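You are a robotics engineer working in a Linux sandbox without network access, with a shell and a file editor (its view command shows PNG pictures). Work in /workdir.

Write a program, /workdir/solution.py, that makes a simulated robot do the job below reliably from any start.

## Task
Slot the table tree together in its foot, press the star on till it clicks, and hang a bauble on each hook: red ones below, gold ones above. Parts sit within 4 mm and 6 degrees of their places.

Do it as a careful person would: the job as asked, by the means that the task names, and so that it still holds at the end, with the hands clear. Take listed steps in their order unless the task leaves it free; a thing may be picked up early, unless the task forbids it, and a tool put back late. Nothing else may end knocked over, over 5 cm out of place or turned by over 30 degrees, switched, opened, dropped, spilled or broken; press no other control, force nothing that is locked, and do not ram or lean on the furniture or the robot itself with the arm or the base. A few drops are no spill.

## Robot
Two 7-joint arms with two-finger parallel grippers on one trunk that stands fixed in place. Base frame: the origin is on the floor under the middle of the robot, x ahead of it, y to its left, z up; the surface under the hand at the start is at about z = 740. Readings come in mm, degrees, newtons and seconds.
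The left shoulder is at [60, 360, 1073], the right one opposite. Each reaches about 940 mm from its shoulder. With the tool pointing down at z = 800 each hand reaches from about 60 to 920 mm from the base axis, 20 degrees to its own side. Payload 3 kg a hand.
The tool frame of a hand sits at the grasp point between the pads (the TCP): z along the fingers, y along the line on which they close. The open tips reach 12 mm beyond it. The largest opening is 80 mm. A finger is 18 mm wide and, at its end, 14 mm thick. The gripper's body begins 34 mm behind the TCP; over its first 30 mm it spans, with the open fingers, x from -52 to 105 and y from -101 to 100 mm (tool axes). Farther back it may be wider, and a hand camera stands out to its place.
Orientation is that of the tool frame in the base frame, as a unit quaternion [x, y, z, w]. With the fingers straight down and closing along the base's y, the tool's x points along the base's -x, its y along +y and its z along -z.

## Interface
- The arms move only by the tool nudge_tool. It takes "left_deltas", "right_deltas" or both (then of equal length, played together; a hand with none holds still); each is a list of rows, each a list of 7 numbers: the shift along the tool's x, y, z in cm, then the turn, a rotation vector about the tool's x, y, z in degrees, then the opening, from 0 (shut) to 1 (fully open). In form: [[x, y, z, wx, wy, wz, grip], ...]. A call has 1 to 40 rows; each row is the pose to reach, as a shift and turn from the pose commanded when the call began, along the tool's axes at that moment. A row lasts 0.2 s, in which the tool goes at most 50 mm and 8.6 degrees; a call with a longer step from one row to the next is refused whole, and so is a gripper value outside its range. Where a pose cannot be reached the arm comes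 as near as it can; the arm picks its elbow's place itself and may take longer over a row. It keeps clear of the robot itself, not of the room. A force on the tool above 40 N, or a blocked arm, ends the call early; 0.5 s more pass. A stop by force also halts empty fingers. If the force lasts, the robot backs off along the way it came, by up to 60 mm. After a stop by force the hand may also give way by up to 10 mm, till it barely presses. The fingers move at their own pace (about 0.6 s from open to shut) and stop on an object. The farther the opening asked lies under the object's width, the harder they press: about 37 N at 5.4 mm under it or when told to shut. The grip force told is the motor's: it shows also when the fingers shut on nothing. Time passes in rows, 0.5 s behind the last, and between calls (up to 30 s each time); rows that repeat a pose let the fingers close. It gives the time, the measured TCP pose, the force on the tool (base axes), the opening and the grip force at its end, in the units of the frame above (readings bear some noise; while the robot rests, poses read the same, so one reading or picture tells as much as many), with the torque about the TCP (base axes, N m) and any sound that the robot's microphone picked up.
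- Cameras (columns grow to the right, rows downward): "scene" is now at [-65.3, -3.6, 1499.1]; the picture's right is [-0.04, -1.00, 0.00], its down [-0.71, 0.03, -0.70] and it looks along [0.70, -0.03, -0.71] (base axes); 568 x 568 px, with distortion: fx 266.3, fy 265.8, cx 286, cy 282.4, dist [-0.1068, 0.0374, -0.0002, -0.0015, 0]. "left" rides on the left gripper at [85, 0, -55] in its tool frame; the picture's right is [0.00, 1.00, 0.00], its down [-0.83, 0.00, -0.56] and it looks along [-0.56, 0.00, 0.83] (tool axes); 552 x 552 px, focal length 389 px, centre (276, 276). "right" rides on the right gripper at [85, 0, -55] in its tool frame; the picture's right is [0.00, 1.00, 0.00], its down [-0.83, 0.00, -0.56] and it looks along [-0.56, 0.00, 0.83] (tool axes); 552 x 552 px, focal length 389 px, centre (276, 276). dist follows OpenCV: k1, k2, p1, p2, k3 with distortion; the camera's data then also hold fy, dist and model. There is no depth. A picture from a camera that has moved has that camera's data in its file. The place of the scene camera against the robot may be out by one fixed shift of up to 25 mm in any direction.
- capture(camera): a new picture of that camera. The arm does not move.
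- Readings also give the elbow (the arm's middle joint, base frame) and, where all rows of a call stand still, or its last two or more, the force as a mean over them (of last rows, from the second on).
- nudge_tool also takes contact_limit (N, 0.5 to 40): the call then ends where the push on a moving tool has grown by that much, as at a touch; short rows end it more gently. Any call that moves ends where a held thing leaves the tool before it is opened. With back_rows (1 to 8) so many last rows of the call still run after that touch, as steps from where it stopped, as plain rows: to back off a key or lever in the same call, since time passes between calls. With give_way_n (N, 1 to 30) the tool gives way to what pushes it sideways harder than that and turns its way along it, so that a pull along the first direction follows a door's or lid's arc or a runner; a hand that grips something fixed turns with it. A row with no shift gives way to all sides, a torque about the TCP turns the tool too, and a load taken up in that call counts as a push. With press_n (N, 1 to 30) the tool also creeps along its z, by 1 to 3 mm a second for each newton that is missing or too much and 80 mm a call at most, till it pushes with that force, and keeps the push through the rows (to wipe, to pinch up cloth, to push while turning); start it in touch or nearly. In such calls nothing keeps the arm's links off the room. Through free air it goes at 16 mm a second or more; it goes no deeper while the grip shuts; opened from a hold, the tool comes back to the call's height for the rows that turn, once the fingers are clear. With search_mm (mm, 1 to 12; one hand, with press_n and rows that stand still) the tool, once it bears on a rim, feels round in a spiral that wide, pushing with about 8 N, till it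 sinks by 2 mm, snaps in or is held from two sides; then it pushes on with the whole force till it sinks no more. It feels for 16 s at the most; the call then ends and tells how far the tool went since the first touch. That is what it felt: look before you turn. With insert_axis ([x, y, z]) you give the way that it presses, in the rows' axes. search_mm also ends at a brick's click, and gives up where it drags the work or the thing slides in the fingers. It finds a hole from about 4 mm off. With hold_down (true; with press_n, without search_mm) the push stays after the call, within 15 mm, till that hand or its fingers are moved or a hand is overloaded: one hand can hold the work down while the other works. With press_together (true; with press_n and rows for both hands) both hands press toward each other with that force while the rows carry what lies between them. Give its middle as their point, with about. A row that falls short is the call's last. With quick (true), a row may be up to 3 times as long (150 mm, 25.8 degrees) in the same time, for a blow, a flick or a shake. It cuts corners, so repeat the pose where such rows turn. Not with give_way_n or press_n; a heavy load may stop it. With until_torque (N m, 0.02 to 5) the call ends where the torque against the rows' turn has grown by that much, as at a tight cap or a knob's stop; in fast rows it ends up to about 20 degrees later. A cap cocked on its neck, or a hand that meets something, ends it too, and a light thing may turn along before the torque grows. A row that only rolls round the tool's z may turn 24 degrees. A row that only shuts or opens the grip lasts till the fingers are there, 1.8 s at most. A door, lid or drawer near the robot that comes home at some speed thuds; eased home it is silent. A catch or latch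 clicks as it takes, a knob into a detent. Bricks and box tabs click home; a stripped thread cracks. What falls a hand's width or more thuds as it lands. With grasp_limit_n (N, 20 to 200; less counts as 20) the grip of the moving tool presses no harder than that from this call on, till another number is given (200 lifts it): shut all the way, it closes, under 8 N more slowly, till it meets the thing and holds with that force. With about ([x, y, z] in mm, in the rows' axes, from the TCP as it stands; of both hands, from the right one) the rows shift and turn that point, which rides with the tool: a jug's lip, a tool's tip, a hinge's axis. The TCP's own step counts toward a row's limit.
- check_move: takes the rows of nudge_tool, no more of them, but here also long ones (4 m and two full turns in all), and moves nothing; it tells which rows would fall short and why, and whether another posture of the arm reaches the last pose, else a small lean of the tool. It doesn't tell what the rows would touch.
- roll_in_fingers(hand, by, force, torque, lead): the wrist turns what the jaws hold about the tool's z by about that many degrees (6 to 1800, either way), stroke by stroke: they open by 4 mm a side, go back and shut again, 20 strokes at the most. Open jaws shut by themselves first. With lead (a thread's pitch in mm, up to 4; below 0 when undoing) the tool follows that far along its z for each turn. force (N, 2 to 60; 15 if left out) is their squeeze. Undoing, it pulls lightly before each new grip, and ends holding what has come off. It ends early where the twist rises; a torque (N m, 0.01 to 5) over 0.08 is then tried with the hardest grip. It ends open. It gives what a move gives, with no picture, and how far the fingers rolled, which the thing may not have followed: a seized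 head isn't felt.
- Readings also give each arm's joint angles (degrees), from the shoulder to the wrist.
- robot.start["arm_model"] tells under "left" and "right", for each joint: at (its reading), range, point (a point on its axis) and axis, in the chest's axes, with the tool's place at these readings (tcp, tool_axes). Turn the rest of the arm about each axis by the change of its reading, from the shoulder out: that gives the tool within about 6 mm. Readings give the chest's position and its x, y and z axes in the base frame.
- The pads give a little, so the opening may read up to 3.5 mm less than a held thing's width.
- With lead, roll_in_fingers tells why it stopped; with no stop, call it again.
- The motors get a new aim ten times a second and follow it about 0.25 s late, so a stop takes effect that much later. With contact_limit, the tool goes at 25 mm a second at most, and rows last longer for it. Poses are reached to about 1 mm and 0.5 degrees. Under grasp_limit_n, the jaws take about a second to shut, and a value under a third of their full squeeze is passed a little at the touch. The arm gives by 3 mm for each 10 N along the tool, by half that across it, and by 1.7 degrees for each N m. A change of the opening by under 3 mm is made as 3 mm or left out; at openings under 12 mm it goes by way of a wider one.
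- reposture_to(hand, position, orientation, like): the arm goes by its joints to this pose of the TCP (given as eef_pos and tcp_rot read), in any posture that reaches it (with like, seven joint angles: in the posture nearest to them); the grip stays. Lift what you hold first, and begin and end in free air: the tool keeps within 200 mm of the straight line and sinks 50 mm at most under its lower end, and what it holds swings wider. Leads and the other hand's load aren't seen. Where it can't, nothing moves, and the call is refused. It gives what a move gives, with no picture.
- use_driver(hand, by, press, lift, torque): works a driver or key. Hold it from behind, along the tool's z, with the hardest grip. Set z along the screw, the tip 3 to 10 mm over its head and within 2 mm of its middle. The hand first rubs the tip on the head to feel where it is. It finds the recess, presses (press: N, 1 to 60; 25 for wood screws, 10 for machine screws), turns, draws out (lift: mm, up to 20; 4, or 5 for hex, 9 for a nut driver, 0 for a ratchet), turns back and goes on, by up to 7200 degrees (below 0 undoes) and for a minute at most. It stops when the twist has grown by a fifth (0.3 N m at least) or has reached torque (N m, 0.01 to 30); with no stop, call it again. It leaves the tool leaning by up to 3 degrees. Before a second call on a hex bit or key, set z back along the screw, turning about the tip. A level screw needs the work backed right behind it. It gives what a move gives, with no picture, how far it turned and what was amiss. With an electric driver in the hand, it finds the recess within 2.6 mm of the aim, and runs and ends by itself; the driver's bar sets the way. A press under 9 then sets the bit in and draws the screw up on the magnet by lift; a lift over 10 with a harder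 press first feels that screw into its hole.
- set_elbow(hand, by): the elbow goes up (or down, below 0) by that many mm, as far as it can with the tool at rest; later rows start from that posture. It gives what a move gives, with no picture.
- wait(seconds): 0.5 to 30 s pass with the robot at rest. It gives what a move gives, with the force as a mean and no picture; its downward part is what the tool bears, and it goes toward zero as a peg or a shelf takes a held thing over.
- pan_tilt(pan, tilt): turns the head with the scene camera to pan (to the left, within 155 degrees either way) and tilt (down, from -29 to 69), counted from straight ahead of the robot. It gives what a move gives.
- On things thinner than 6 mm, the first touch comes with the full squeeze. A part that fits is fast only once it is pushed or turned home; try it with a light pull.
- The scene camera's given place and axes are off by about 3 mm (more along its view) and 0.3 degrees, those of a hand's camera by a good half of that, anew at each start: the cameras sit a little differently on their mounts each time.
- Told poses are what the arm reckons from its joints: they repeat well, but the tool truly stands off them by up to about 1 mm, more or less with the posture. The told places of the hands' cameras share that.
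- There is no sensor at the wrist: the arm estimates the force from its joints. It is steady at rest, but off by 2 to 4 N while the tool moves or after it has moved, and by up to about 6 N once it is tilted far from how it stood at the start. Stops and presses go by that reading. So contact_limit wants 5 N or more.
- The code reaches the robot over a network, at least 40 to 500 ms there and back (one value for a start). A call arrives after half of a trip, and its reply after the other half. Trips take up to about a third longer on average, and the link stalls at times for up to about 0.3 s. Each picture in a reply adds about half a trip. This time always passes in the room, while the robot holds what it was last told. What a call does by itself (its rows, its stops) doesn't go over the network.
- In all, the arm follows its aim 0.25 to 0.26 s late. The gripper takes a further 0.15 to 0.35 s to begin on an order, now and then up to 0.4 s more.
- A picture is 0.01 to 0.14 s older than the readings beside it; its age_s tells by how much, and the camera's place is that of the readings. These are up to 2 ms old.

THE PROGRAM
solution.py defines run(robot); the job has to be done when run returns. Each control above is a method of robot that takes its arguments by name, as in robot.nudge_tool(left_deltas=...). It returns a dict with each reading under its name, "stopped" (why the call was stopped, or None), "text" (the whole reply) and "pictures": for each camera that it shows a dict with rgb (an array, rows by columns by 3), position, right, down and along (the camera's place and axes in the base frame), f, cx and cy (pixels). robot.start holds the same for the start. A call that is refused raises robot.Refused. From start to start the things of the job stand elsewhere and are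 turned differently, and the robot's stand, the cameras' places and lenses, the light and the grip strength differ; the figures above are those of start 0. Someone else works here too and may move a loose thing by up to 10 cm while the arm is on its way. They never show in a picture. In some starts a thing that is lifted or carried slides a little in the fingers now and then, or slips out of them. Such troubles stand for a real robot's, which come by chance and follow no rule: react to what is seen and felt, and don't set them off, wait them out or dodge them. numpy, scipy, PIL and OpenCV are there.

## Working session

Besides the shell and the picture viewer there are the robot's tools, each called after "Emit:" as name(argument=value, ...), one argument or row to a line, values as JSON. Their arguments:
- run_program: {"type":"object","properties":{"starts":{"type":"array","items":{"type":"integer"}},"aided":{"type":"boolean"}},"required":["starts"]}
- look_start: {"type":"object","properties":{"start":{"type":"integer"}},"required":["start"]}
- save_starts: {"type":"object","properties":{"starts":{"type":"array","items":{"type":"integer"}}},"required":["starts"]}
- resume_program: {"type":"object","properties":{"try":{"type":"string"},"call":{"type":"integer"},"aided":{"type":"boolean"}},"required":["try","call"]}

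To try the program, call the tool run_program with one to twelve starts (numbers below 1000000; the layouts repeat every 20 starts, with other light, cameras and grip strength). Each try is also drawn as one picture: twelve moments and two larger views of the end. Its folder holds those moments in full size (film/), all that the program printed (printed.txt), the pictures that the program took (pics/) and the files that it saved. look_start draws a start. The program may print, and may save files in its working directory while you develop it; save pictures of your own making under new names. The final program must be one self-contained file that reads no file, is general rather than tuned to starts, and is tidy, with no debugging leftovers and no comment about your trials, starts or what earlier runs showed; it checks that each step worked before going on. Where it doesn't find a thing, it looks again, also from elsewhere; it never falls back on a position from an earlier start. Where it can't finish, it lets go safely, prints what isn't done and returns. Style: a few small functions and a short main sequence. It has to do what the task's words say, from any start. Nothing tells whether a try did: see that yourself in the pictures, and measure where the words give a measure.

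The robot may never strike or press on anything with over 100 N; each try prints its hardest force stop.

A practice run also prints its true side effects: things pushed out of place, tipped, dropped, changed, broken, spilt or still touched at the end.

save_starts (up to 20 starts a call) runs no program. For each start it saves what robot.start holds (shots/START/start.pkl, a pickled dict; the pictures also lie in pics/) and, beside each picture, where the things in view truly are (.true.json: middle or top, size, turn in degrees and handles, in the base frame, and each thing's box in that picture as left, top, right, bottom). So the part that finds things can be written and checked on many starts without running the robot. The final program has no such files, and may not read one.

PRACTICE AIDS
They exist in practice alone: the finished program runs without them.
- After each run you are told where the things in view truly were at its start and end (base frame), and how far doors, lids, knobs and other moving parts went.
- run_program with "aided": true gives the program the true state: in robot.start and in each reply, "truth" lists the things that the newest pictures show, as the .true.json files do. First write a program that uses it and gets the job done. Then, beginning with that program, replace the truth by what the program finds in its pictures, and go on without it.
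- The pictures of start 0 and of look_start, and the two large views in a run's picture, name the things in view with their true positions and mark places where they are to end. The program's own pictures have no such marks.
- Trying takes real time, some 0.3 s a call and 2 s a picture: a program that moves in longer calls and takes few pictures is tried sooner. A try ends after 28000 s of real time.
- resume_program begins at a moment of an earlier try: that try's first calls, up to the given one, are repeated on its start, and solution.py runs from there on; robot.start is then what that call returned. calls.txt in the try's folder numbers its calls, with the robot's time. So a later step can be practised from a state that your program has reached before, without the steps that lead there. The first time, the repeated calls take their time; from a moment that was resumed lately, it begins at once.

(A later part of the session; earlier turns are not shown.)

View /workdir/pics/m.png

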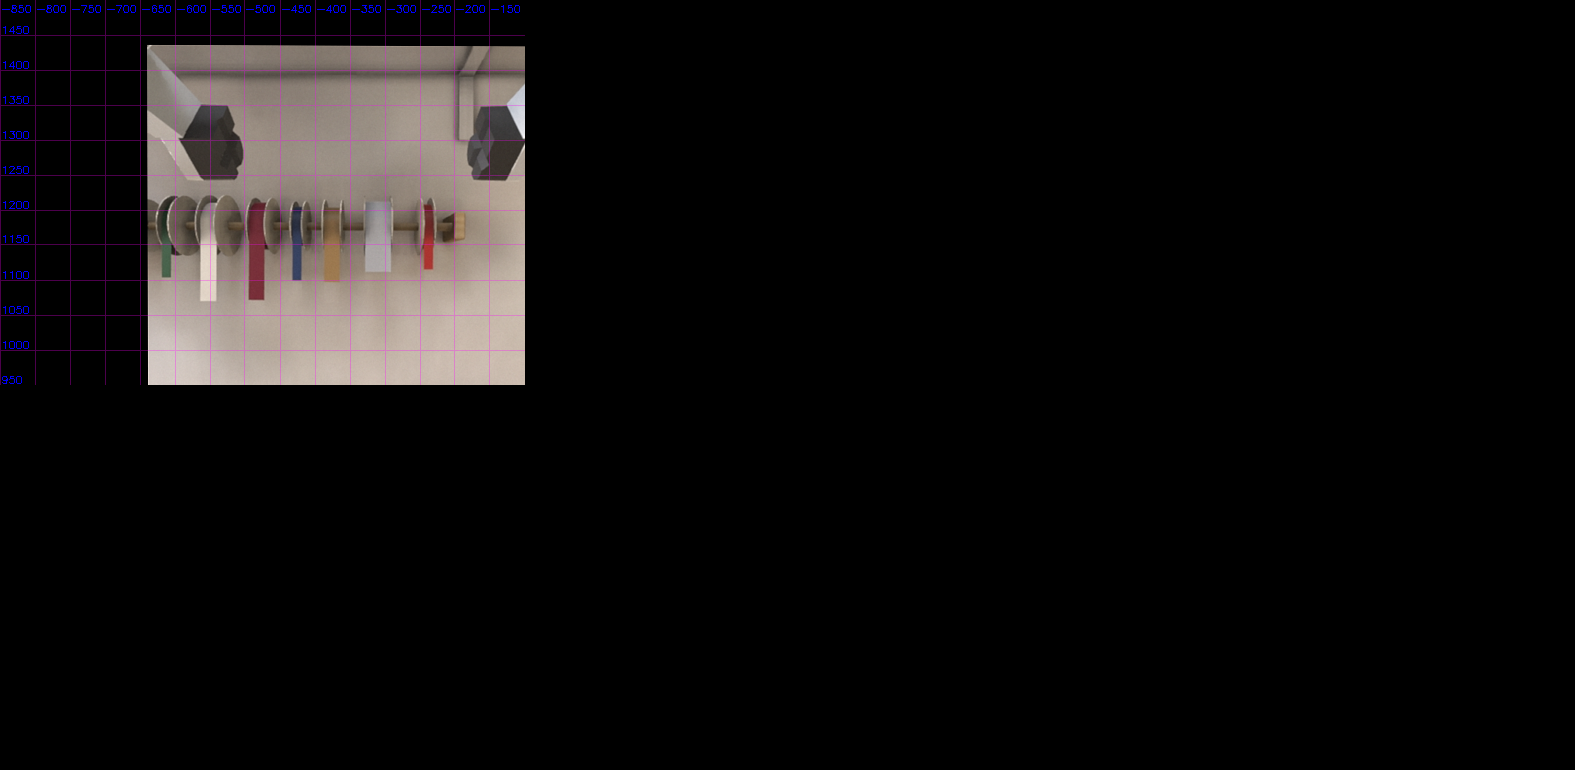

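```bash
cd /workdir && ls . src dev && cat src/a_geometry.py src/b_vision.py
```

```text
.:
build.py
dev
pics
runs
shots
solution.py
src
start0
tab.py

dev:
col.py
ex1.py
ex2.py
ex3.py
ex4.py
ex5.py
ex6.py
ex7.py
geo.py
lay.py
lib0.py
log.py
mont.py
off.py
t1.py
t2.py
t3.py
t4.py
t5.py

src:
a_geometry.py
b_vision.py
c_arm.py
d_find.py
e_tree.py
"""Slots the table tree together, presses its star on and hangs its six baubles.

Lengths are in mm and angles in degrees. A pose is a 4 x 4 matrix in the base frame.
"""
import itertools

import cv2
import numpy as np
from scipy.spatial.transform import Rotation

# ---------------------------------------------------------------- geometry

X, Y, Z = np.eye(3)


def unit(v):
    return v / np.linalg.norm(v, axis=-1, keepdims=True)


def heading(angle):
    return np.array([np.cos(np.radians(angle)), np.sin(np.radians(angle)), 0.0])


def bearing(v):
    return np.degrees(np.arctan2(v[1], v[0]))


def wrap(angle, period=360):
    return (angle + period / 2) % period - period / 2


def pose(place=(0, 0, 0), turn=(0, 0, 0)):
    """The pose with this place and this rotation vector."""
    T = np.eye(4)
    T[:3, :3] = Rotation.from_rotvec(np.radians(turn)).as_matrix()
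    T[:3, 3] = place
    return T


def upright(place, yaw):
    return pose(place, yaw * Z)


def place_of(T):
    return T[:3, 3]


def yaw_of(T):
    return bearing(T[:3, 0])


def turn_of(T):
    return np.degrees(Rotation.from_matrix(T[:3, :3]).as_rotvec())


def tilt_of(T):
    return np.degrees(np.arccos(np.clip(T[2, 2], -1, 1)))


def inverse(T):
    return np.linalg.inv(T)


def carry(T, points):
    return points @ T[:3, :3].T + T[:3, 3]


def shifted(T, by):
    return pose(by) @ T


def apart(A, B):
    """Distance and angle between two poses."""
    D = inverse(A) @ B
    return np.linalg.norm(place_of(D)), np.linalg.norm(turn_of(D))


def between(start, ways, step, turn):
    """Poses from start through ways, at most step mm and turn degrees apart."""
    out = []
    for goal in ways:
        far, angle = apart(start, goal)
        D = inverse(start) @ goal
        n = int(max(1, np.ceil(far / step), np.ceil(angle / turn)))
        out += [start @ pose(place_of(D) * k / n, turn_of(D) * k / n) for k in range(1, n + 1)]
        start = goal
    return out


def tool(place, yaw, lean):
    """Tool pose that faces yaw with the camera behind, the fingers swung forward from straight down by lean."""
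    return upright(place, yaw) @ pose(turn=(180 - lean) * Y)


# ---------------------------------------------------------------- the parts

class Sheet:
    """An outline in the x-z plane with a thickness along y, told from its surroundings by a colour."""

    def __init__(self, loops, thickness, colour, spacing, face_only=False):
        self.loops = [np.insert(np.array(loop, float), 1, 0, axis=1) for loop in loops]
        self.half, self.colour, self.face_only = thickness / 2, colour, face_only
        points, along = [], []
        for loop in self.loops:
            for a, b in zip(loop, np.roll(loop, -1, axis=0)):
                n = max(1, int(np.linalg.norm(b - a) / spacing))
                points += [a + (b - a) * (k + 0.5) / n for k in range(n)]
                along += [unit(b - a)] * n
        self.points, self.along = np.array(points), np.array(along)
        self.outward = np.cross(Y, self.along)

    def edges(self, eye):
        """Points of the outline as seen from eye, with its direction and the way out of the colour."""
        side = np.full(len(self.points), np.sign(eye[1]))
        if not self.face_only:
            side[np.sum((eye - self.points) * self.outward, axis=1) > 0] *= -1
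        points = self.points + np.outer(side * self.half, Y)
        facing = np.abs(unit(eye - points)[:, 1]) > (0.12 if self.face_only else 0)
        return points[facing], self.along[facing], self.outward[facing]


class Ball:
    def __init__(self, centre, radius, colour):
        self.centre, self.radius, self.colour = np.array(centre, float), radius, colour

    def edges(self, eye):
        sight = eye - self.centre
        sine = self.radius / np.linalg.norm(sight)
        a = unit(np.cross(sight, [0.31, 0.17, 0.93]))
        b = np.cross(unit(sight), a)
        angles = np.linspace(0, 2 * np.pi, 48, endpoint=False)[:, None]
        outward = a * np.cos(angles) + b * np.sin(angles)
        points = self.centre + self.radius * (sine * unit(sight) + np.sqrt(1 - sine ** 2) * outward)
        return points, np.cross(unit(sight), outward), outward


def mirrored(right, left):
    return right + [(-x, z) for x, z in reversed(left)]


def circle(radius, n):
    return [tuple(radius * heading(360 * k / n)[:2]) for k in range(n)]


def hook(tip, z):
    return [(tip, z), (tip, z + 7), (tip - 3, z + 7), (tip - 3, z + 4), (tip - 11, z + 4), (tip - 11, z + 7)]


# A half's frame lies under the middle of its trunk, with x toward its hooks.
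TRUNK, CROWN = [(20.5, 0), (22, 2), (22, 66)], [(18, 166), (34, 166), (7, 200)]
HOOKED = TRUNK + hook(83.5, 66) + [(57.8, 73), (26, 126)] + hook(69.5, 126) + [(42.75, 133)] + CROWN
PLAIN = TRUNK + [(62, 66), (26, 126), (48, 126)] + CROWN
TOP_SLOT, LOW_SLOT = [(4.8, 200), (2.8, 196), (2.8, 100)], [(2.8, 100), (2.8, 4), (4.8, 0)]
PEG = [(2.5, 200), (2.5, 211), (1.5, 212)]
FOUR = Sheet([mirrored(HOOKED + TOP_SLOT, HOOKED + TOP_SLOT)], 5, 'green', 3, True)
TWO = Sheet([mirrored(LOW_SLOT + HOOKED + PEG, LOW_SLOT + PLAIN + PEG)], 5, 'green', 3, True)
NOTCH = {'red': np.array([76.5, 0, 70]), 'gold': np.array([62.5, 0, 130])}
TREE_TOP = 200

# The rack's frame lies under its middle, level with the floor of its slots.
RACK_HALF, RACK_DEPTH = np.array([105, 85]), 12
IN_RACK = {FOUR: pose((16, 40, 0)), TWO: pose((-16, -40, 0))}
IN_FOOT = {FOUR: pose(), TWO: pose(turn=-90 * Z)}

# The foot's frame lies in the middle of its cross, level with the floor of its slots.
FOOT_HALF, FOOT_DEPTH = 50, 15
CROSS = [(2.75, -22.5), (2.75, -2.75), (22.5, -2.75), (22.5, 2.75), (2.75, 2.75), (2.75, 22.5)]
FOOT_TOP = Sheet([mirrored([(50, -50), (50, 50)], [(50, -50), (50, 50)]), mirrored(CROSS, CROSS)[::-1]],
                 0, 'white', 2.5, True)

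# The star's frame lies under its socket; a bauble's lies in the middle of its ring, with y along the ring's axis.
STAR_POINTS = [tuple((10.8 if k % 2 == 0 else 24) * heading(36 * k - 90)[:2] + (0, 34)) for k in range(10)]
STAR = Sheet([STAR_POINTS], 8, 'gold', 2)
RING = Sheet([circle(10, 32), circle(7.5, 24)[::-1]], 3, 'gold', 3)
RING_HOLE, BALL_DROP, BALL_RADIUS = 7.5, 23.3, 13
BALLS = {colour: Ball((0, 0, -BALL_DROP), BALL_RADIUS, colour) for colour in NOTCH}

# A model is a list of shapes, each with its pose in the thing's frame.
FOOT_MODEL = [(FOOT_TOP, pose((0, 0, FOOT_DEPTH), 90 * X))]
TABLE_Z = 740
RACK_Z, FOOT_Z, BALL_Z, STAR_Z = TABLE_Z + 4, TABLE_Z + 6, TABLE_Z + 26, TABLE_Z + 16


def model(*shapes):
    return [(shape, pose()) for shape in shapes]


# ---------------------------------------------------------------- vision

CONTRAST = {'green': 0.10, 'white': 0.10, 'gold': 0.08, 'red': 0.15}


class View:
    """A picture, its camera and a map for each colour of the parts."""

    def __init__(self, picture, mount=None):
        axes = Rotation.from_matrix(np.transpose([picture[k] for k in ('right', 'down', 'along')]))
        self.told = pose(picture['position'], np.degrees(axes.as_rotvec()))
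        self.pose = self.told if mount is None else self.told @ mount
        self.focal = np.array([picture['f'], picture.get('fy', picture['f'])])
        self.centre = np.array([picture['cx'], picture['cy']]) - 0.5
        self.dist = np.array(picture.get('dist', np.zeros(5)), float)
        rgb = cv2.GaussianBlur(np.asarray(picture['rgb'], np.float32), (0, 0), 0.6)
        r, g, b = cv2.split(np.log(rgb + 8))
        self.maps = {'green': -rgb[..., 0] / 128, 'white': rgb[..., 2] / 128,
                     'red': r - g, 'gold': g - b - 0.6 * (r - g)}
        self.masks = {'green': (r - g < -0.13) & (g - b > 0.13),
                      'white': (np.abs(r - b) < 0.3) & (rgb[..., 2] > 60),
                      'red': r - g > 0.62, 'gold': (self.maps['gold'] > 0.39) & (r - g > -0.05)}
        self.blind = np.zeros(rgb.shape[:2], np.uint8)

    def project(self, points, camera=None):
        camera = self.pose if camera is None else camera
        p = (points - place_of(camera)) @ camera[:3, :3]
        x, y = np.moveaxis(p[..., :2] / np.maximum(p[..., 2:], 5), -1, 0)
        if self.dist.any():
            k1, k2, p1, p2, k3 = self.dist
            s = np.minimum(x * x + y * y, 3)
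            g = 1 + s * (k1 + s * (k2 + s * k3))
            x, y = x * g + 2 * p1 * x * y + p2 * (s + 2 * x * x), y * g + p1 * (s + 2 * y * y) + 2 * p2 * x * y
        return np.stack([x, y], axis=-1) * self.focal + self.centre

    def at_height(self, pixel, z):
        """The point at height z that shows at this pixel."""
        xy = (np.array(pixel, float) - self.centre) / self.focal
        xy = cv2.undistortPoints(xy.reshape(1, 1, 2), np.eye(3), self.dist).ravel()
        ray = self.pose[:3, :3] @ np.append(xy, 1)
        return place_of(self.pose) + ray * (z - self.pose[2, 3]) / min(ray[2], -1e-3)

    def scale(self, point):
        """Pixels per mm at this point."""
        return self.focal[0] / max((point - place_of(self.pose)) @ self.pose[:3, 2], 20)

    def silhouette(self, sheet, T):
        mask = np.zeros_like(self.blind)
        front, back = (self.project(carry(T, sheet.loops[0] + side * sheet.half * Y)) for side in (1, -1))
        for polygon in (front, back, (front + back) / 2):
            cv2.fillPoly(mask, [np.int32(polygon.round())], 1)
        return mask

    def hide(self, points):
        """Marks the convex hull of these points as covered."""
        cv2.fillPoly(self.blind, [cv2.convexHull(np.int32(self.project(points)))], 1)


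def sample(image, pixels, border=0.0):
    pixels = np.float32(pixels)
    grid = pixels.reshape(len(pixels), -1, 2)
    values = cv2.remap(np.float32(image), grid[..., 0], grid[..., 1], cv2.INTER_LINEAR, borderValue=border)
    return values.reshape(pixels.shape[:-1])


def in_sight(view, points, covers):
    """Which points lie in the picture, free of the fingers, of the table and of the covering sheets."""
    pixels = view.project(points)
    free = sample(view.blind, pixels, 1.0) == 0
    free &= np.all((pixels > 3) & (pixels < np.array(view.blind.shape[::-1]) - 4), axis=1)
    for sheet, T in covers:
        eye, y = carry(inverse(T), place_of(view.pose))[1], carry(inverse(T), points)[:, 1]
        behind = (y * eye < 0) | (np.abs(y) < 8) | (abs(eye) < 8)
        free &= ~(behind & (sample(cv2.dilate(view.silhouette(sheet, T), np.ones((7, 7))), pixels) > 0))
    return free


def trace(view, shapes, T, reach, covers, floor):
    """Looks for the model's edges within reach (mm) of where pose T puts them.

    Gives the model's points, the edge normals in the picture, and how far along these the edge lies (or NaN).
    """
    found = [(np.zeros((0, 3)), np.zeros((0, 2)), np.zeros(0))]
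    for shape, local in shapes:
        S = T @ local
        points, along, outward = shape.edges(carry(inverse(S), place_of(view.pose)))
        if not len(points):
            continue
        keep = in_sight(view, carry(S, points), covers) & (carry(S, points)[:, 2] > floor)
        if not keep.any():
            continue
        points, along, outward = points[keep], along[keep], outward[keep]
        pixels = view.project(carry(S, points))
        tangent = unit(view.project(carry(S, points + 0.1 * along)) - pixels + 1e-9)
        normal = tangent[:, ::-1] * (1, -1)
        normal *= np.sign(np.sum((view.project(carry(S, points + 0.1 * outward)) - pixels) * normal, 1))[:, None]
        span = np.ceil(max(reach * view.scale(place_of(S)), 2))
        steps = np.arange(-span - 2.5, span + 3, 0.5)
        line = pixels[:, None] + steps[:, None] * normal[:, None]
        values = sum(sample(view.maps[shape.colour], line + k * tangent[:, None], np.nan) for k in (-1, 0, 1)) / 3
        drop = np.nan_to_num(values[:, :-4] - values[:, 4:])
        inside = sum(sample(view.masks[shape.colour], line[:, 3:-3] - k * normal[:, None]) for k in (1, 2, 3)) > 0.4
        steps, peak = steps[3:-3], drop[:, 1:-1]
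        good = (peak >= drop[:, :-2]) & (peak > drop[:, 2:]) & (peak > CONTRAST[shape.colour]) & inside
        rows, best = np.arange(len(peak)), np.argmax(good * peak / (1 + (steps / span) ** 2), axis=1)
        a, b, c = (drop[rows, best + k] for k in range(3))
        offset = steps[best] + 0.25 * (a - c) / np.minimum(a - 2 * b + c, -1e-9)
        found.append((carry(local, points), normal,
                      np.where(good[rows, best], np.sum(pixels * normal, axis=1) + offset, np.nan)))
    return [np.concatenate(column) for column in zip(*found)]


def fit(views, shapes, guess, spread, reach, covers=(), floor=TABLE_Z, mount_spread=(0,) * 6):
    """Refines a pose on the edges in the views. Spreads tell how far each of its six parts may be off.

    Gives the pose, the share of the edges in sight that agree with it, and the mount of the views' camera.
    """
    spread, x = np.array([*spread, *mount_spread], float), np.zeros(12)
    free = np.flatnonzero(spread)
    cameras = [view.pose for view in views]

    def poses(x):
        v = x * spread
        return guess @ pose(v[:3], v[3:6]), pose(v[6:9], v[9:])

    def misses(x):
        T, mount = poses(x)
        return np.concatenate([np.sum(view.project(carry(T, points), camera @ mount) * normal, axis=1) - edge
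                               for view, camera, (points, normal, edge) in zip(views, cameras, traces)])

    for share in (1, 0.7, 0.4, 0.2, 0.1):
        traces = [trace(view, shapes, poses(x)[0], reach * share, covers, floor) for view in views]
        softness = max(0.5, 0.3 * reach * share * views[0].scale(place_of(guess)))
        for _ in range(4):
            miss = misses(x)
            seen = np.isfinite(miss)
            slope = np.array([(misses(x + 1e-3 * np.eye(12)[k]) - miss)[seen] * 1e3 for k in free])
            weighted = slope / (1 + (miss[seen] / softness) ** 2) ** 2
            x[free] -= np.linalg.solve(weighted @ slope.T + np.eye(len(free)), weighted @ miss[seen] + x[free])
        for view, camera in zip(views, cameras):
            view.pose = camera @ poses(x)[1]
    miss = misses(x)
    return poses(x)[0], np.sum(np.abs(miss) < 1.2) / max(len(miss), 25), inverse(views[0].told) @ views[0].pose


def blobs(view, colour, z):
    """Patches of a colour near the robot: their place if they lie at height z, and their area in square mm."""
    _, _, stats, centres = cv2.connectedComponentsWithStats(np.uint8(view.masks[colour]) & (1 - view.blind))
    found = [(view.at_height(centre, z), area) for centre, area in zip(centres[1:], stats[1:, 4]) if area >= 5]
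    return [(p, area / view.scale(p) ** 2) for p, area in found if 200 < p[0] and np.hypot(*p[:2]) < 1150]


def spot_foot(view):
    """Rough pose of the foot, a white square with a dark cross, and how well it matches."""
    cell, top = 2.5, FOOT_Z + FOOT_DEPTH
    grid = np.stack(np.meshgrid(np.arange(250, 1100, cell), np.arange(-550, 550, cell), top), axis=-1)[:, :, 0]
    pixels = view.project(grid)
    seen = sample(1 - view.blind, pixels) > 0.99
    light = sample(view.maps['white'], pixels) * seen
    white = sample(view.masks['white'], pixels) * seen
    plan = np.stack(np.meshgrid(*[np.arange(-32, 33) * cell] * 2, 0), axis=-1)[:, :, 0]
    best = (0, None)
    for yaw in range(0, 90, 5):
        far, near = (f(np.abs(carry(upright((0, 0, 0), -yaw), plan)[..., :2]), axis=-1) for f in (np.max, np.min))
        square = cv2.GaussianBlur(np.float32(far < FOOT_HALF), (0, 0), 1)
        cross = cv2.GaussianBlur(np.float32((far < 22.5) & (near < 2.75)), (0, 0), 1)[20:-20, 20:-20]
        score = cv2.matchTemplate(light, -cross, cv2.TM_CCOEFF_NORMED)[20:-20, 20:-20].clip(0)
        score *= cv2.matchTemplate(light + 0.5 * white, square, cv2.TM_CCOEFF_NORMED).clip(0)
        row, column = np.unravel_index(np.argmax(score), score.shape)
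        if score[row, column] > best[0]:
            best = (score[row, column], upright(grid[row + 32, column + 32] - FOOT_DEPTH * Z, yaw))
    return best[1], best[0]


def spot_sheets(view, seats, z, middle):
    """Rough poses of upright sheets that stand in these seats at height z, from their colour: the likeliest first."""
    colour = next(iter(seats)).colour
    mask = np.uint8(view.masks[colour]) & (1 - view.blind)

    def overlap(x, y, yaw):
        drawn = sum(view.silhouette(sheet, upright((x, y, z), yaw) @ seat) for sheet, seat in seats.items()) > 0
        left, top, width, height = cv2.boundingRect(np.uint8(drawn))
        rim = max(width, height) // 8
        box = np.s_[max(top - rim, 0):top + height + rim, max(left - rim, 0):left + width + rim]
        return np.count_nonzero(drawn[box] & mask[box]) / (np.count_nonzero((drawn[box] | mask[box]) > view.blind[box]) + 50)

    def climb(at):
        score, at = overlap(*at), np.array(at)
        for step in (1, 0.5, 0.25, 0.1):
            moves = step * np.vstack([np.eye(3), -np.eye(3)]) * (middle / 6, middle / 6, 16)
            while (best := max((overlap(*(at + move)), tuple(at + move)) for move in moves))[0] > score:
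                score, at = best[0], np.array(best[1])
        return score, tuple(at)

    patches = sorted(blobs(view, colour, z + middle), key=lambda blob: -blob[1])[:4]
    seeds = [(*(p + middle / 3 * move)[:2], yaw) for p, _ in patches for yaw in range(0, 360, 20)
             for move in (0 * X, X, -X, Y, -Y)]
    found = sorted(map(climb, sorted(seeds, key=lambda seed: -overlap(*seed))[:8]), reverse=True)
    return [upright((x, y, z), yaw) for score, (x, y, yaw) in found if score > 0.45]
```

```bash
cd /workdir && cat src/c_arm.py src/d_find.py src/e_tree.py
```

```text
# ---------------------------------------------------------------- the arms

CLEAR_Z, CAMERA_TILT = TABLE_Z + 290, 34.3
CAMERA = pose((85, 0, -55), -CAMERA_TILT * Y) @ pose(turn=90 * Z)
FINGER = np.array([(x, y, z) for x in (-11, 11) for y, z in ((-2, 14), (17, 14), (-2, -34), (32, -15), (32, -34))])


class Trouble(Exception):
    """A step did not work."""


def require(condition, message):
    if not condition:
        raise Trouble(message)


class Arm:
    def __init__(self, robot, side):
        self.robot, self.side = robot, side
        sign = 1 if side == 'left' else -1
        self.shoulder = np.array([60, 360 * sign, 1073])
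        self.rest = tool((370, 310 * sign, 1050), 0, 10)
        self.mount, self.opening = pose(), 80
        self.read(robot.start)

    def read(self, reply):
        turn = Rotation.from_quat(reply[self.side + '_tcp_rot']).as_rotvec()
        self.pose = pose(reply[self.side + '_eef_pos'], np.degrees(turn))
        self.width = reply[self.side + '_gripper_width']
        self.reply = reply

    def rows(self, poses):
        steps = [inverse(self.pose) @ T for T in poses]
        return {self.side + '_deltas': [[*(place_of(D) / 10).tolist(), *turn_of(D).tolist(), self.opening / 80]
                                        for D in steps]}

    def push(self, *ways, step=40, turn=8, stay=0, **options):
        """Goes through these poses, or as far as it gets. Tells whether it was stopped."""
        poses = between(self.pose, ways, step, turn) + [ways[-1]] * stay
        for first in range(0, len(poses), 40):
            self.read(self.robot.nudge_tool(**self.rows(poses[first:first + 40]), **options))
            if self.reply['stopped']:
                return True
        return False

    def move(self, *ways, within=3.0, **options):
        """Goes through these poses in free air."""
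        stopped = self.push(*ways, **options)
        if not stopped and apart(self.pose, ways[-1])[0] > within:
            stopped = self.push(ways[-1], stay=1)
        far, angle = apart(self.pose, ways[-1])
        require(not stopped and far < 4 and angle < 2, f'the {self.side} hand did not get where it should')

    def jaws(self, opening):
        self.opening = opening
        self.push(self.pose, stay=3)

    def slack(self, T):
        """By how many mm this tool pose lies within the arm's stretch."""
        x, y, z = carry(inverse(T), self.shoulder) + 207 * Z
        return 719 - np.hypot(z, np.hypot(x, y) - 88)

    def within_reach(self, T):
        """This pose, drawn toward the shoulder as far as need be."""
        while self.slack(T) < 15:
            T = shifted(T, 5 * unit(self.shoulder - place_of(T)))
        return T

    def can_reach(self, *ways):
        return (min(self.slack(T) for T in ways) > 8
                and 'every row is in reach' in self.robot.check_move(**self.rows(ways))['text'])

    def look(self):
        view = View(self.robot.capture(camera=self.side)['pictures'][self.side], self.mount)
        for side in (1, -1):
            view.hide(carry(self.pose, (FINGER + self.width / 2 * Y) * (1, side, 1)))
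        return view

    def look_at(self, target, distance, yaw, dip):
        """A view of the target from this distance, facing yaw and looking down by dip."""
        T = tool((0, 0, 0), yaw, 90 - CAMERA_TILT - dip)
        self.opening = 80
        self.travel(self.within_reach(shifted(T, target - carry(T @ CAMERA, distance * Z))), stay=1)
        return self.look()

    def facing(self, point):
        return bearing(point - self.shoulder)

    def travel(self, goal, **options):
        """Goes to a pose by way of a height that clears everything on the table."""
        high = [self.within_reach(shifted(T, (CLEAR_Z - T[2, 3]) * Z)) for T in (self.pose, goal) if T[2, 3] < CLEAR_Z]
        self.move(*high, goal, **options)

    def take(self, grasp, opening, width):
        """Comes in along the fingers and shuts them on something of this width."""
        self.opening = opening
        self.travel(grasp @ pose(-45 * Z))
        self.move(grasp, step=12)
        self.jaws(0)
        require(self.holds(width), 'the grasp missed')

    def holds(self, width):
        return width - 3.5 < self.width < width + 1.5

    def let_go(self, opening):
        self.jaws(opening)
        self.move(self.pose @ pose(-45 * Z), step=15)


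# ---------------------------------------------------------------- finding things

SWEEP = [np.array([x, y, TABLE_Z]) for x, y in ((720, 30), (820, 230), (520, -160), (600, 200), (660, -220))]


def seek(arm, spot, near, name):
    """Looks for a thing where it is expected, then all over the table. Gives its rough pose and the view."""
    for target, distance in [(p, 360) for p in near] + [(p, 480) for p in SWEEP]:
        view = arm.look_at(target, distance, arm.facing(target), 55)
        found = spot(view)
        if found is not None:
            return found, view
    raise Trouble(f'the {name} is nowhere to be seen')


def sharpen_foot(view):
    foot, score = spot_foot(view)
    if score > 0.3:
        foot, share, _ = fit([view], FOOT_MODEL, foot, (8, 8, 0, 0, 0, 5), 8)
        if share > 0.6:
            return foot


def calibrate(arm, near):
    """Works out how the hand camera sits on its mount from views all round the foot. Gives the foot's pose."""
    foot, view = seek(arm, sharpen_foot, near, 'foot')
    ahead = arm.facing(place_of(foot))
    views = [view] + [arm.look_at(place_of(foot), distance, ahead + turn, dip)
                      for distance, turn, dip in ((320, -40, 60), (380, 0, 38), (320, 40, 60))]
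    foot, share, mount = fit(views, FOOT_MODEL, foot, (5, 5, 1, 0, 0, 3), 8, mount_spread=(2, 2, 2, 0.3, 0.3, 0.3))
    require(share > 0.8, 'the views of the foot do not agree')
    arm.mount = mount
    return foot


def fit_halves(views, poses):
    """Refines the poses of halves that may cover each other. Gives them with the least share of edges found."""
    poses, shares = dict(poses), {}
    for half in list(poses) * len(poses):
        covers = [(other, T) for other, T in poses.items() if other is not half]
        poses[half], shares[half], _ = fit(views, model(half), poses[half], (5, 5, 3, 3, 1, 3), 8, covers, FOOT_Z + 18)
    return poses, np.mean(list(shares.values()))


def find_halves(arm, seats, near):
    """Poses of halves that stand together in these seats."""
    def spot(view):
        return next(iter(spot_sheets(view, seats, RACK_Z, 105)), None)

    holder, view = seek(arm, spot, [p + 60 * Z for p in near], 'tree half')
    views = [view] + [arm.look_at(place_of(holder) + 100 * Z, 340, arm.facing(place_of(holder)) + aside, 35)
                      for aside in (30, -30)]
    guesses = [T for T in map(spot, views) if T is not None and apart(T, holder)[0] < 60]
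    tried = [fit_halves(views, {half: T @ pose(turn=turn * Z) @ seat for half, seat in seats.items()})
             for T in guesses for turn in range(0, 360, 90 if seats is IN_FOOT else 180)]
    poses, share = max(tried, key=lambda fitted: fitted[1])
    require(share > 0.5, 'the tree halves do not show clearly')
    return poses


def spot_star(view):
    for star in spot_sheets(view, {STAR: pose()}, STAR_Z, 30):
        star, share, _ = fit([view], model(STAR), star, (4, 4, 0, 0, 0, 10), 4)
        if share > 0.5:
            return star


def find_star(arm, near):
    star, view = seek(arm, spot_star, near, 'star')
    views = [view, arm.look_at(carry(star, 30 * Z), 190, wrap(yaw_of(star) + 90 + 20, 180) + 10, 50)]
    star, share, _ = fit(views, model(STAR), star, (4, 4, 2, 2, 2, 6), 4)
    require(share > 0.5, 'the star does not show clearly')
    return star


# ---------------------------------------------------------------- slotting the halves together

def crown_grasp(lean, back=0):
    """Grasp on the faces of a half's crown, beside its middle, where the other half leaves room for the fingers."""
    return tool((17 + lean / 13, 0, 181 - lean / 5), 180, lean) @ pose(-back * Z)


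SHOWN = upright((600, 150, FOOT_Z + TREE_TOP + 20), 160)
CROWN_GRASPS = [crown_grasp(lean) for lean in (30, 45, 15)]
DRAG_GRASPS = [(tool((0, -6.5, 52), 90, 50), 80, 44), (crown_grasp(45, 6), 32, 5), (crown_grasp(30, 4), 32, 5)]
RACK_OUTLINE = np.array([(x, y, 0) for x in np.linspace(-105, 105, 11) for y in np.linspace(-85, 85, 9)]
                        + [(-16, -170, 0)])


def crown_slack(arm, half_pose):
    return max(arm.slack(half_pose @ grasp) for grasp in CROWN_GRASPS)


def rack_goal(arm, half, rack, home, foot):
    """The pose nearest to its home, clear of the foot, at which the rack has this half well within reach."""
    def gap(T):
        return np.linalg.norm(carry(inverse(foot) @ T, RACK_OUTLINE)[:, :2], axis=1).min() - FOOT_HALF * np.sqrt(2)

    back = arm.facing(place_of(home)) + 180
    moves = itertools.product(range(0, 200, 8), range(-20, 21, 10), range(-60, 61, 10))
    for far, turn, way in sorted(moves, key=lambda move: max(move[0], 1.7 * abs(move[1])) + 0.1 * move[0]):
        goal = shifted(home, far * heading(back + way)) @ pose(turn=turn * Z)
        if (crown_slack(arm, goal @ IN_RACK[half]) > 24
                and min(map(gap, between(rack, [goal], 10, 5))) > min(12, gap(rack) - 1)):
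            return goal
    raise Trouble('there is no room to slide the rack within reach')


def slide_rack(arm, handle, goal):
    """Slides the rack to a goal by the two-hook half, which stands in it at the pose handle."""
    for grasp, opening, width in DRAG_GRASPS:
        start, end = handle @ grasp, goal @ IN_RACK[TWO] @ grasp
        if arm.can_reach(start @ pose(-45 * Z), start, end):
            arm.take(start, opening, width)
            arm.move(shifted(end, (start[2, 3] - end[2, 3]) * Z), step=8, turn=2.5)
            return arm.let_go(opening)
    raise Trouble('the rack is out of reach')


def bring_within_reach(arm, half, rack, foot):
    """Slides the rack, if need be, so that the half can be taken and the rack is left near its home."""
    seats = IN_RACK if half is FOUR else {TWO: pose()}
    for _ in range(3):
        poses = find_halves(arm, seats, rack.near)
        now = poses[TWO] @ inverse(IN_RACK[TWO])
        now = upright(place_of(now), yaw_of(now))
        rack.near = [place_of(poses[TWO])]
        home = now if rack.home is None else rack.home
        far, angle = apart(home, now)
        if crown_slack(arm, poses[half]) > 12 and (half is FOUR or (far < 44 and angle < 26)):
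            return poses[half]
        rack.home, goal = home, rack_goal(arm, half, now, home, foot)
        slide_rack(arm, poses[TWO], goal)
        rack.near = [place_of(goal)]
    raise Trouble('the rack does not follow the hand')


def inspect_half(left, right, half, held):
    """Shows the held half to the other hand's camera. Gives its pose in the tool's frame."""
    left.move(SHOWN @ inverse(held), step=25, turn=6)
    view = right.look_at(place_of(SHOWN) + 100 * Z, 340, 62, 5)
    seen, share, _ = fit([view], model(half), left.pose @ held, (4, 3, 4, 0.5, 4, 0.5), 10)
    right.travel(right.rest)
    require(left.holds(5) and share > 0.45, 'the half is not in the hand')
    pinch = place_of(inverse(held))
    slip = inverse(left.pose @ held) @ seen
    print('slip', show(slip))
    slide = (carry(slip, pinch) - pinch) * (1, 0, 1)
    return held @ pose(pinch + slide * (np.abs(slide) > 3.5), turn_of(slip) * Y) @ pose(-pinch)


def lower_half(arm, held, seat, rim, misses):
    """Lowers the held half into its seat from above the rim, feeling for the slot. Tells whether it went home."""
    for miss in misses:
        goal = seat @ pose((*miss, 0))
        arm.move(shifted(goal, (rim + 6) * Z) @ inverse(held), step=10, stay=1)
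        down = place_of(goal) - place_of(arm.pose @ held)
        arm.push(shifted(arm.pose, down + (rim + 4) * Z), shifted(arm.pose, down - 4 * Z), step=1.5, contact_limit=6)
        height = (inverse(seat) @ arm.pose @ held)[2, 3]
        print('lower', miss, height)
        if height < 6:
            return True
    return False
```

```bash
cd /workdir && cat build.py dev/log.py dev/ex6.py dev/off.py dev/lay.py dev/mont.py
```

```text
import sys,glob
src=''.join(open(f).read() for f in sorted(glob.glob('/workdir/src/*.py')))
for f in sys.argv[1:]: src+='\n'+open(f).read()
open('/workdir/solution.py','w').write(src.rstrip()+'\n')
np.set_printoptions(precision=1, suppress=True, linewidth=200)
def show(T):
    return f'{place_of(T)} yaw {yaw_of(T):.1f} tilt {turn_of(inverse(upright((0,0,0),yaw_of(T)))@T)[:2]}'
class Spy:
    def __init__(s, robot):
        s.r, s.start, s.Refused, s.n, s.truth, s.verbose = robot, robot.start, robot.Refused, 0, {}, True
        s.note(robot.start)
    def note(s, r):
        for t in r.get('truth') or []: s.truth[t['name']] = t
    def __getattr__(s, name):
        f = getattr(s.r, name)
        def call(**kw):
            r = f(**kw); s.n += 1; s.note(r)
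            if name == 'nudge_tool':
                d = 'left' if 'left_deltas' in kw else 'right'
                o = {k: v for k, v in kw.items() if 'deltas' not in k}
                extra = [l for l in r['text'].split('\n') if not l.startswith(('left', 'right', 'time_s', 'chest', 'head'))]
                if s.verbose or o or r['stopped']:
                    print(f"  #{s.n} t={r['time_s']} {d[0]} {len(kw[d+'_deltas'])} {o or ''} p={r[d+'_eef_pos']} F={r[d+'_force']} w={r[d+'_gripper_width']} q={[round(q) for q in r[d+'_joint angles']]} {' | '.join(extra)[:330]}")
            elif name == 'check_move' and 'every row is in reach' not in r['text']:
                print(f'  #{s.n} check', r['text'][:300].replace('\n', ' '))
            elif name == 'capture' and s.verbose: print(f'  #{s.n} capture', kw)
            return r
        return call
_init = View.__init__
def _keep(self, picture, mount=None):
    _init(self, picture, mount); self.rgb = np.asarray(picture['rgb'])
View.__init__ = _keep
def overlay(views, shapes, T, covers, floor, name):
    out = []
    for v in views:
        pts, nrm, edge = trace(v, shapes, T, 0.5, covers, floor)
        allp = np.concatenate([v.project(carry(T @ l, sh.edges(carry(inverse(T @ l), place_of(v.pose)))[0])).reshape(-1, 2) for sh, l in shapes] + [v.project(place_of(T))[None]])
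        lo, hi = np.maximum(allp.min(0) - 25, 0).astype(int), np.minimum(allp.max(0) + 25, 551).astype(int)
        if min(hi - lo) < 5: continue
        k = min(6, 480 / max(hi - lo)); im = v.rgb.copy(); im[v.blind > 0] //= 2
        im = cv2.resize(np.ascontiguousarray(im[lo[1]:hi[1], lo[0]:hi[0], ::-1]), None, fx=k, fy=k, interpolation=cv2.INTER_CUBIC)
        px = v.project(carry(T, pts))
        for p, m in zip(px, np.sum(px * nrm, 1) - edge):
            cv2.circle(im, tuple(int(c) for c in ((p - lo + 0.5) * k - 0.5).round()), 1, (255, 255, 0) if abs(m) < 1.2 else (255, 0, 255), -1)
        pad = np.zeros((484, im.shape[1] + 4, 3), np.uint8); pad[:im.shape[0], :im.shape[1]] = im[:484]; out.append(pad)
    if out: cv2.imwrite(name + '.jpg', np.hstack(out), [1, 88])
_fit, _count = fit, [0]
def fit(views, shapes, guess, spread, reach, covers=(), floor=TABLE_Z, **kw):
    T, share, mount = _fit(views, shapes, guess, spread, reach, covers, floor, **kw)
    if _quiet[0]: return T, share, mount
    _count[0] += 1
    print(f'  fit{_count[0]} {shapes[0][0].colour} n={len(views)} share={share:.2f} {show(T)}' + (f' mount {place_of(mount)} {turn_of(mount).round(2).tolist()}' if kw else ''))
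    overlay(views, shapes, T, covers, floor, f'fit{_count[0]}')
    return T, share, mount
def lit(T): return f'pose({place_of(T).round(2).tolist()}, {turn_of(T).round(3).tolist()})'

_quiet = [0]
_fh, _find = fit_halves, find_halves
def fit_halves(views, poses):
    _quiet[0] += 1; r = _fh(views, poses); _quiet[0] -= 1; _shares.append(round(r[1], 2)); return r
def find_halves(arm, seats, near):
    _shares.clear()
    try: r = _find(arm, seats, near)
    except Trouble: print('  halves FAILED', np.array(_shares).tolist()); raise
    print('  halves', np.array(sorted(_shares)[::-1]).tolist(), *[('four ' if h is FOUR else 'two ') + show(T) for h, T in r.items()]); return r
_shares = []
from types import SimpleNamespace
def run(robot):
    robot = Spy(robot); robot.verbose = False
    L, R = Arm(robot, 'left'), Arm(robot, 'right')
    scene = View(robot.start['pictures']['scene'])
    foot, _ = spot_foot(scene)
    L.travel(L.rest)
    footR = calibrate(R, [place_of(foot)]); R.travel(R.rest)
    foot = calibrate(L, [place_of(footR)])
    foot = foot @ pose(turn=90 * round((-135 - yaw_of(foot)) / 90) * Z)
    green = max(blobs(scene, 'green', RACK_Z + 105), key=lambda b: b[1])[0]
    rack = SimpleNamespace(near=[green - 105 * Z], home=None)
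    for half in (FOUR, TWO):
        if half is TWO:
            four = find_halves(L, {FOUR: pose()}, [place_of(foot)])[FOUR]
            print('four in foot', show(inverse(foot) @ four))
        P = bring_within_reach(L, half, rack, foot)
        seat = foot @ IN_FOOT[half]
        g = next(g for g in CROWN_GRASPS if L.can_reach(P @ g @ pose(-45 * Z), P @ g, shifted(P @ g, 60 * Z), shifted(seat @ g, 60 * Z), seat @ g))
        L.take(P @ g, 32, 5)
        held = inverse(L.pose) @ P
        L.move(shifted(L.pose, 25 * Z), step=6)
        L.move(L.within_reach(shifted(L.pose, 135 * Z + 45 * P[:3, 0])), step=25)
        held = inspect_half(L, R, half, held)
        if half is FOUR:
            L.move(shifted(seat, 60 * Z) @ inverse(held), step=25, turn=6)
            ok = lower_half(L, held, seat, 16, [(0, y) for y in (0, 0, 1, -1, 2, -2)])
        else:
            seat = upright(np.append(carry(four, 100 * Z)[:2], four[2, 3]), yaw_of(seat) + wrap(yaw_of(four) - yaw_of(foot), 180))
            L.move(shifted(seat, 225 * Z) @ inverse(held), step=25, turn=6)
            L.move(shifted(seat, 206 * Z) @ inverse(held), step=10, stay=1)
            L.push(shifted(seat, 22 * Z) @ inverse(held), step=3, contact_limit=8)
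            print('two', show(inverse(seat) @ L.pose @ held))
            ok = lower_half(L, held, seat, 16, [(0, y) for y in (0, 0, 1, -1, 2, -2)])
        if not ok: return
        L.let_go(32)
    L.travel(L.rest)
    t = find_halves(R, IN_FOOT, [place_of(foot)])
    robot.verbose = True
    red = np.mean([p for p, a in blobs(scene, 'red', BALL_Z)] or [SWEEP[2]], axis=0); print('red', red)
    star = find_star(R, [red])
    star = star @ pose(turn=180 * round((45 - yaw_of(star)) / 180) * Z)
    R.take(star @ tool((0, 0, 34), 0, 20), 32, 8)
    held = inverse(R.pose) @ star
    R.move(shifted(R.pose, 25 * Z), step=6); R.look()
    R.move(shifted(R.pose, 150 * Z), tool((520, -60, 1050), 0, 60)); R.look()
    L.look_at(place_of(R.pose @ held), 150, -80, -10)
    L.travel(L.rest)
    R.move(tool((520, -60, 1050), 30, 20))
    print('STATE', lit(star), ',', lit(held))
    print('STATE', lit(L.mount), ',', lit(R.mount), ',', lit(foot), ',', lit(t[FOUR]), ',', lit(t[TWO]))
# offline helpers
import sys,glob,json; sys.path.insert(0,'/workdir/dev')
from geo import load
from lay import layout
exec(''.join(open(f).read() for f in sorted(glob.glob('/workdir/src/*.py'))))
exec(open('/workdir/dev/log.py').read())
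import os; os.chdir('/workdir/pics')
import json,sys; sys.path.insert(0,'/workdir/dev')
from geo import *
def layout(s):
    th={}
    for c in ['scene','left','right']:
        for t in json.load(open(f'/workdir/shots/{s}/pics/000_{c}.true.json'))['things']: th[t['name']]=t
    return th
S={'left':np.array([60,360,1073.]),'right':np.array([60,-360,1073.])}
def margin(side,p,z):
    F=p-207*z; d=S[side]-F; a=d@z; r=np.linalg.norm(d-a*z)
    return 719.4-np.hypot(a,r-88)
def ray(p,uv):
    uv=np.array(uv,float)
    if 'dist' in p:
        K=np.array([[p['f'],0,p['cx']],[0,p['fy'],p['cy']],[0,0,1]])
        x,y=cv2.undistortPoints(uv.reshape(1,1,2),K,p['dist'])[0,0]
    else: x,y=(uv-[p['cx'],p['cy']])/p['f']
    return unit(p['along']+x*p['right']+y*p['down'])
import sys, glob
from PIL import Image, ImageDraw
def mont(files, out, cols=3, size=552):
    rows=(len(files)+cols-1)//cols
    W=Image.new('RGB',(cols*size,rows*size))
    for i,f in enumerate(files):
        im=Image.open(f).convert('RGB').resize((size,size),Image.LANCZOS)
        ImageDraw.Draw(im).text((4,4),f[-32:],fill=(255,0,255))
        W.paste(im,((i%cols)*size,(i//cols)*size))
    W.save(out)
if __name__=='__main__':
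    mont(sys.argv[4:],sys.argv[1],int(sys.argv[2]),int(sys.argv[3]))
```

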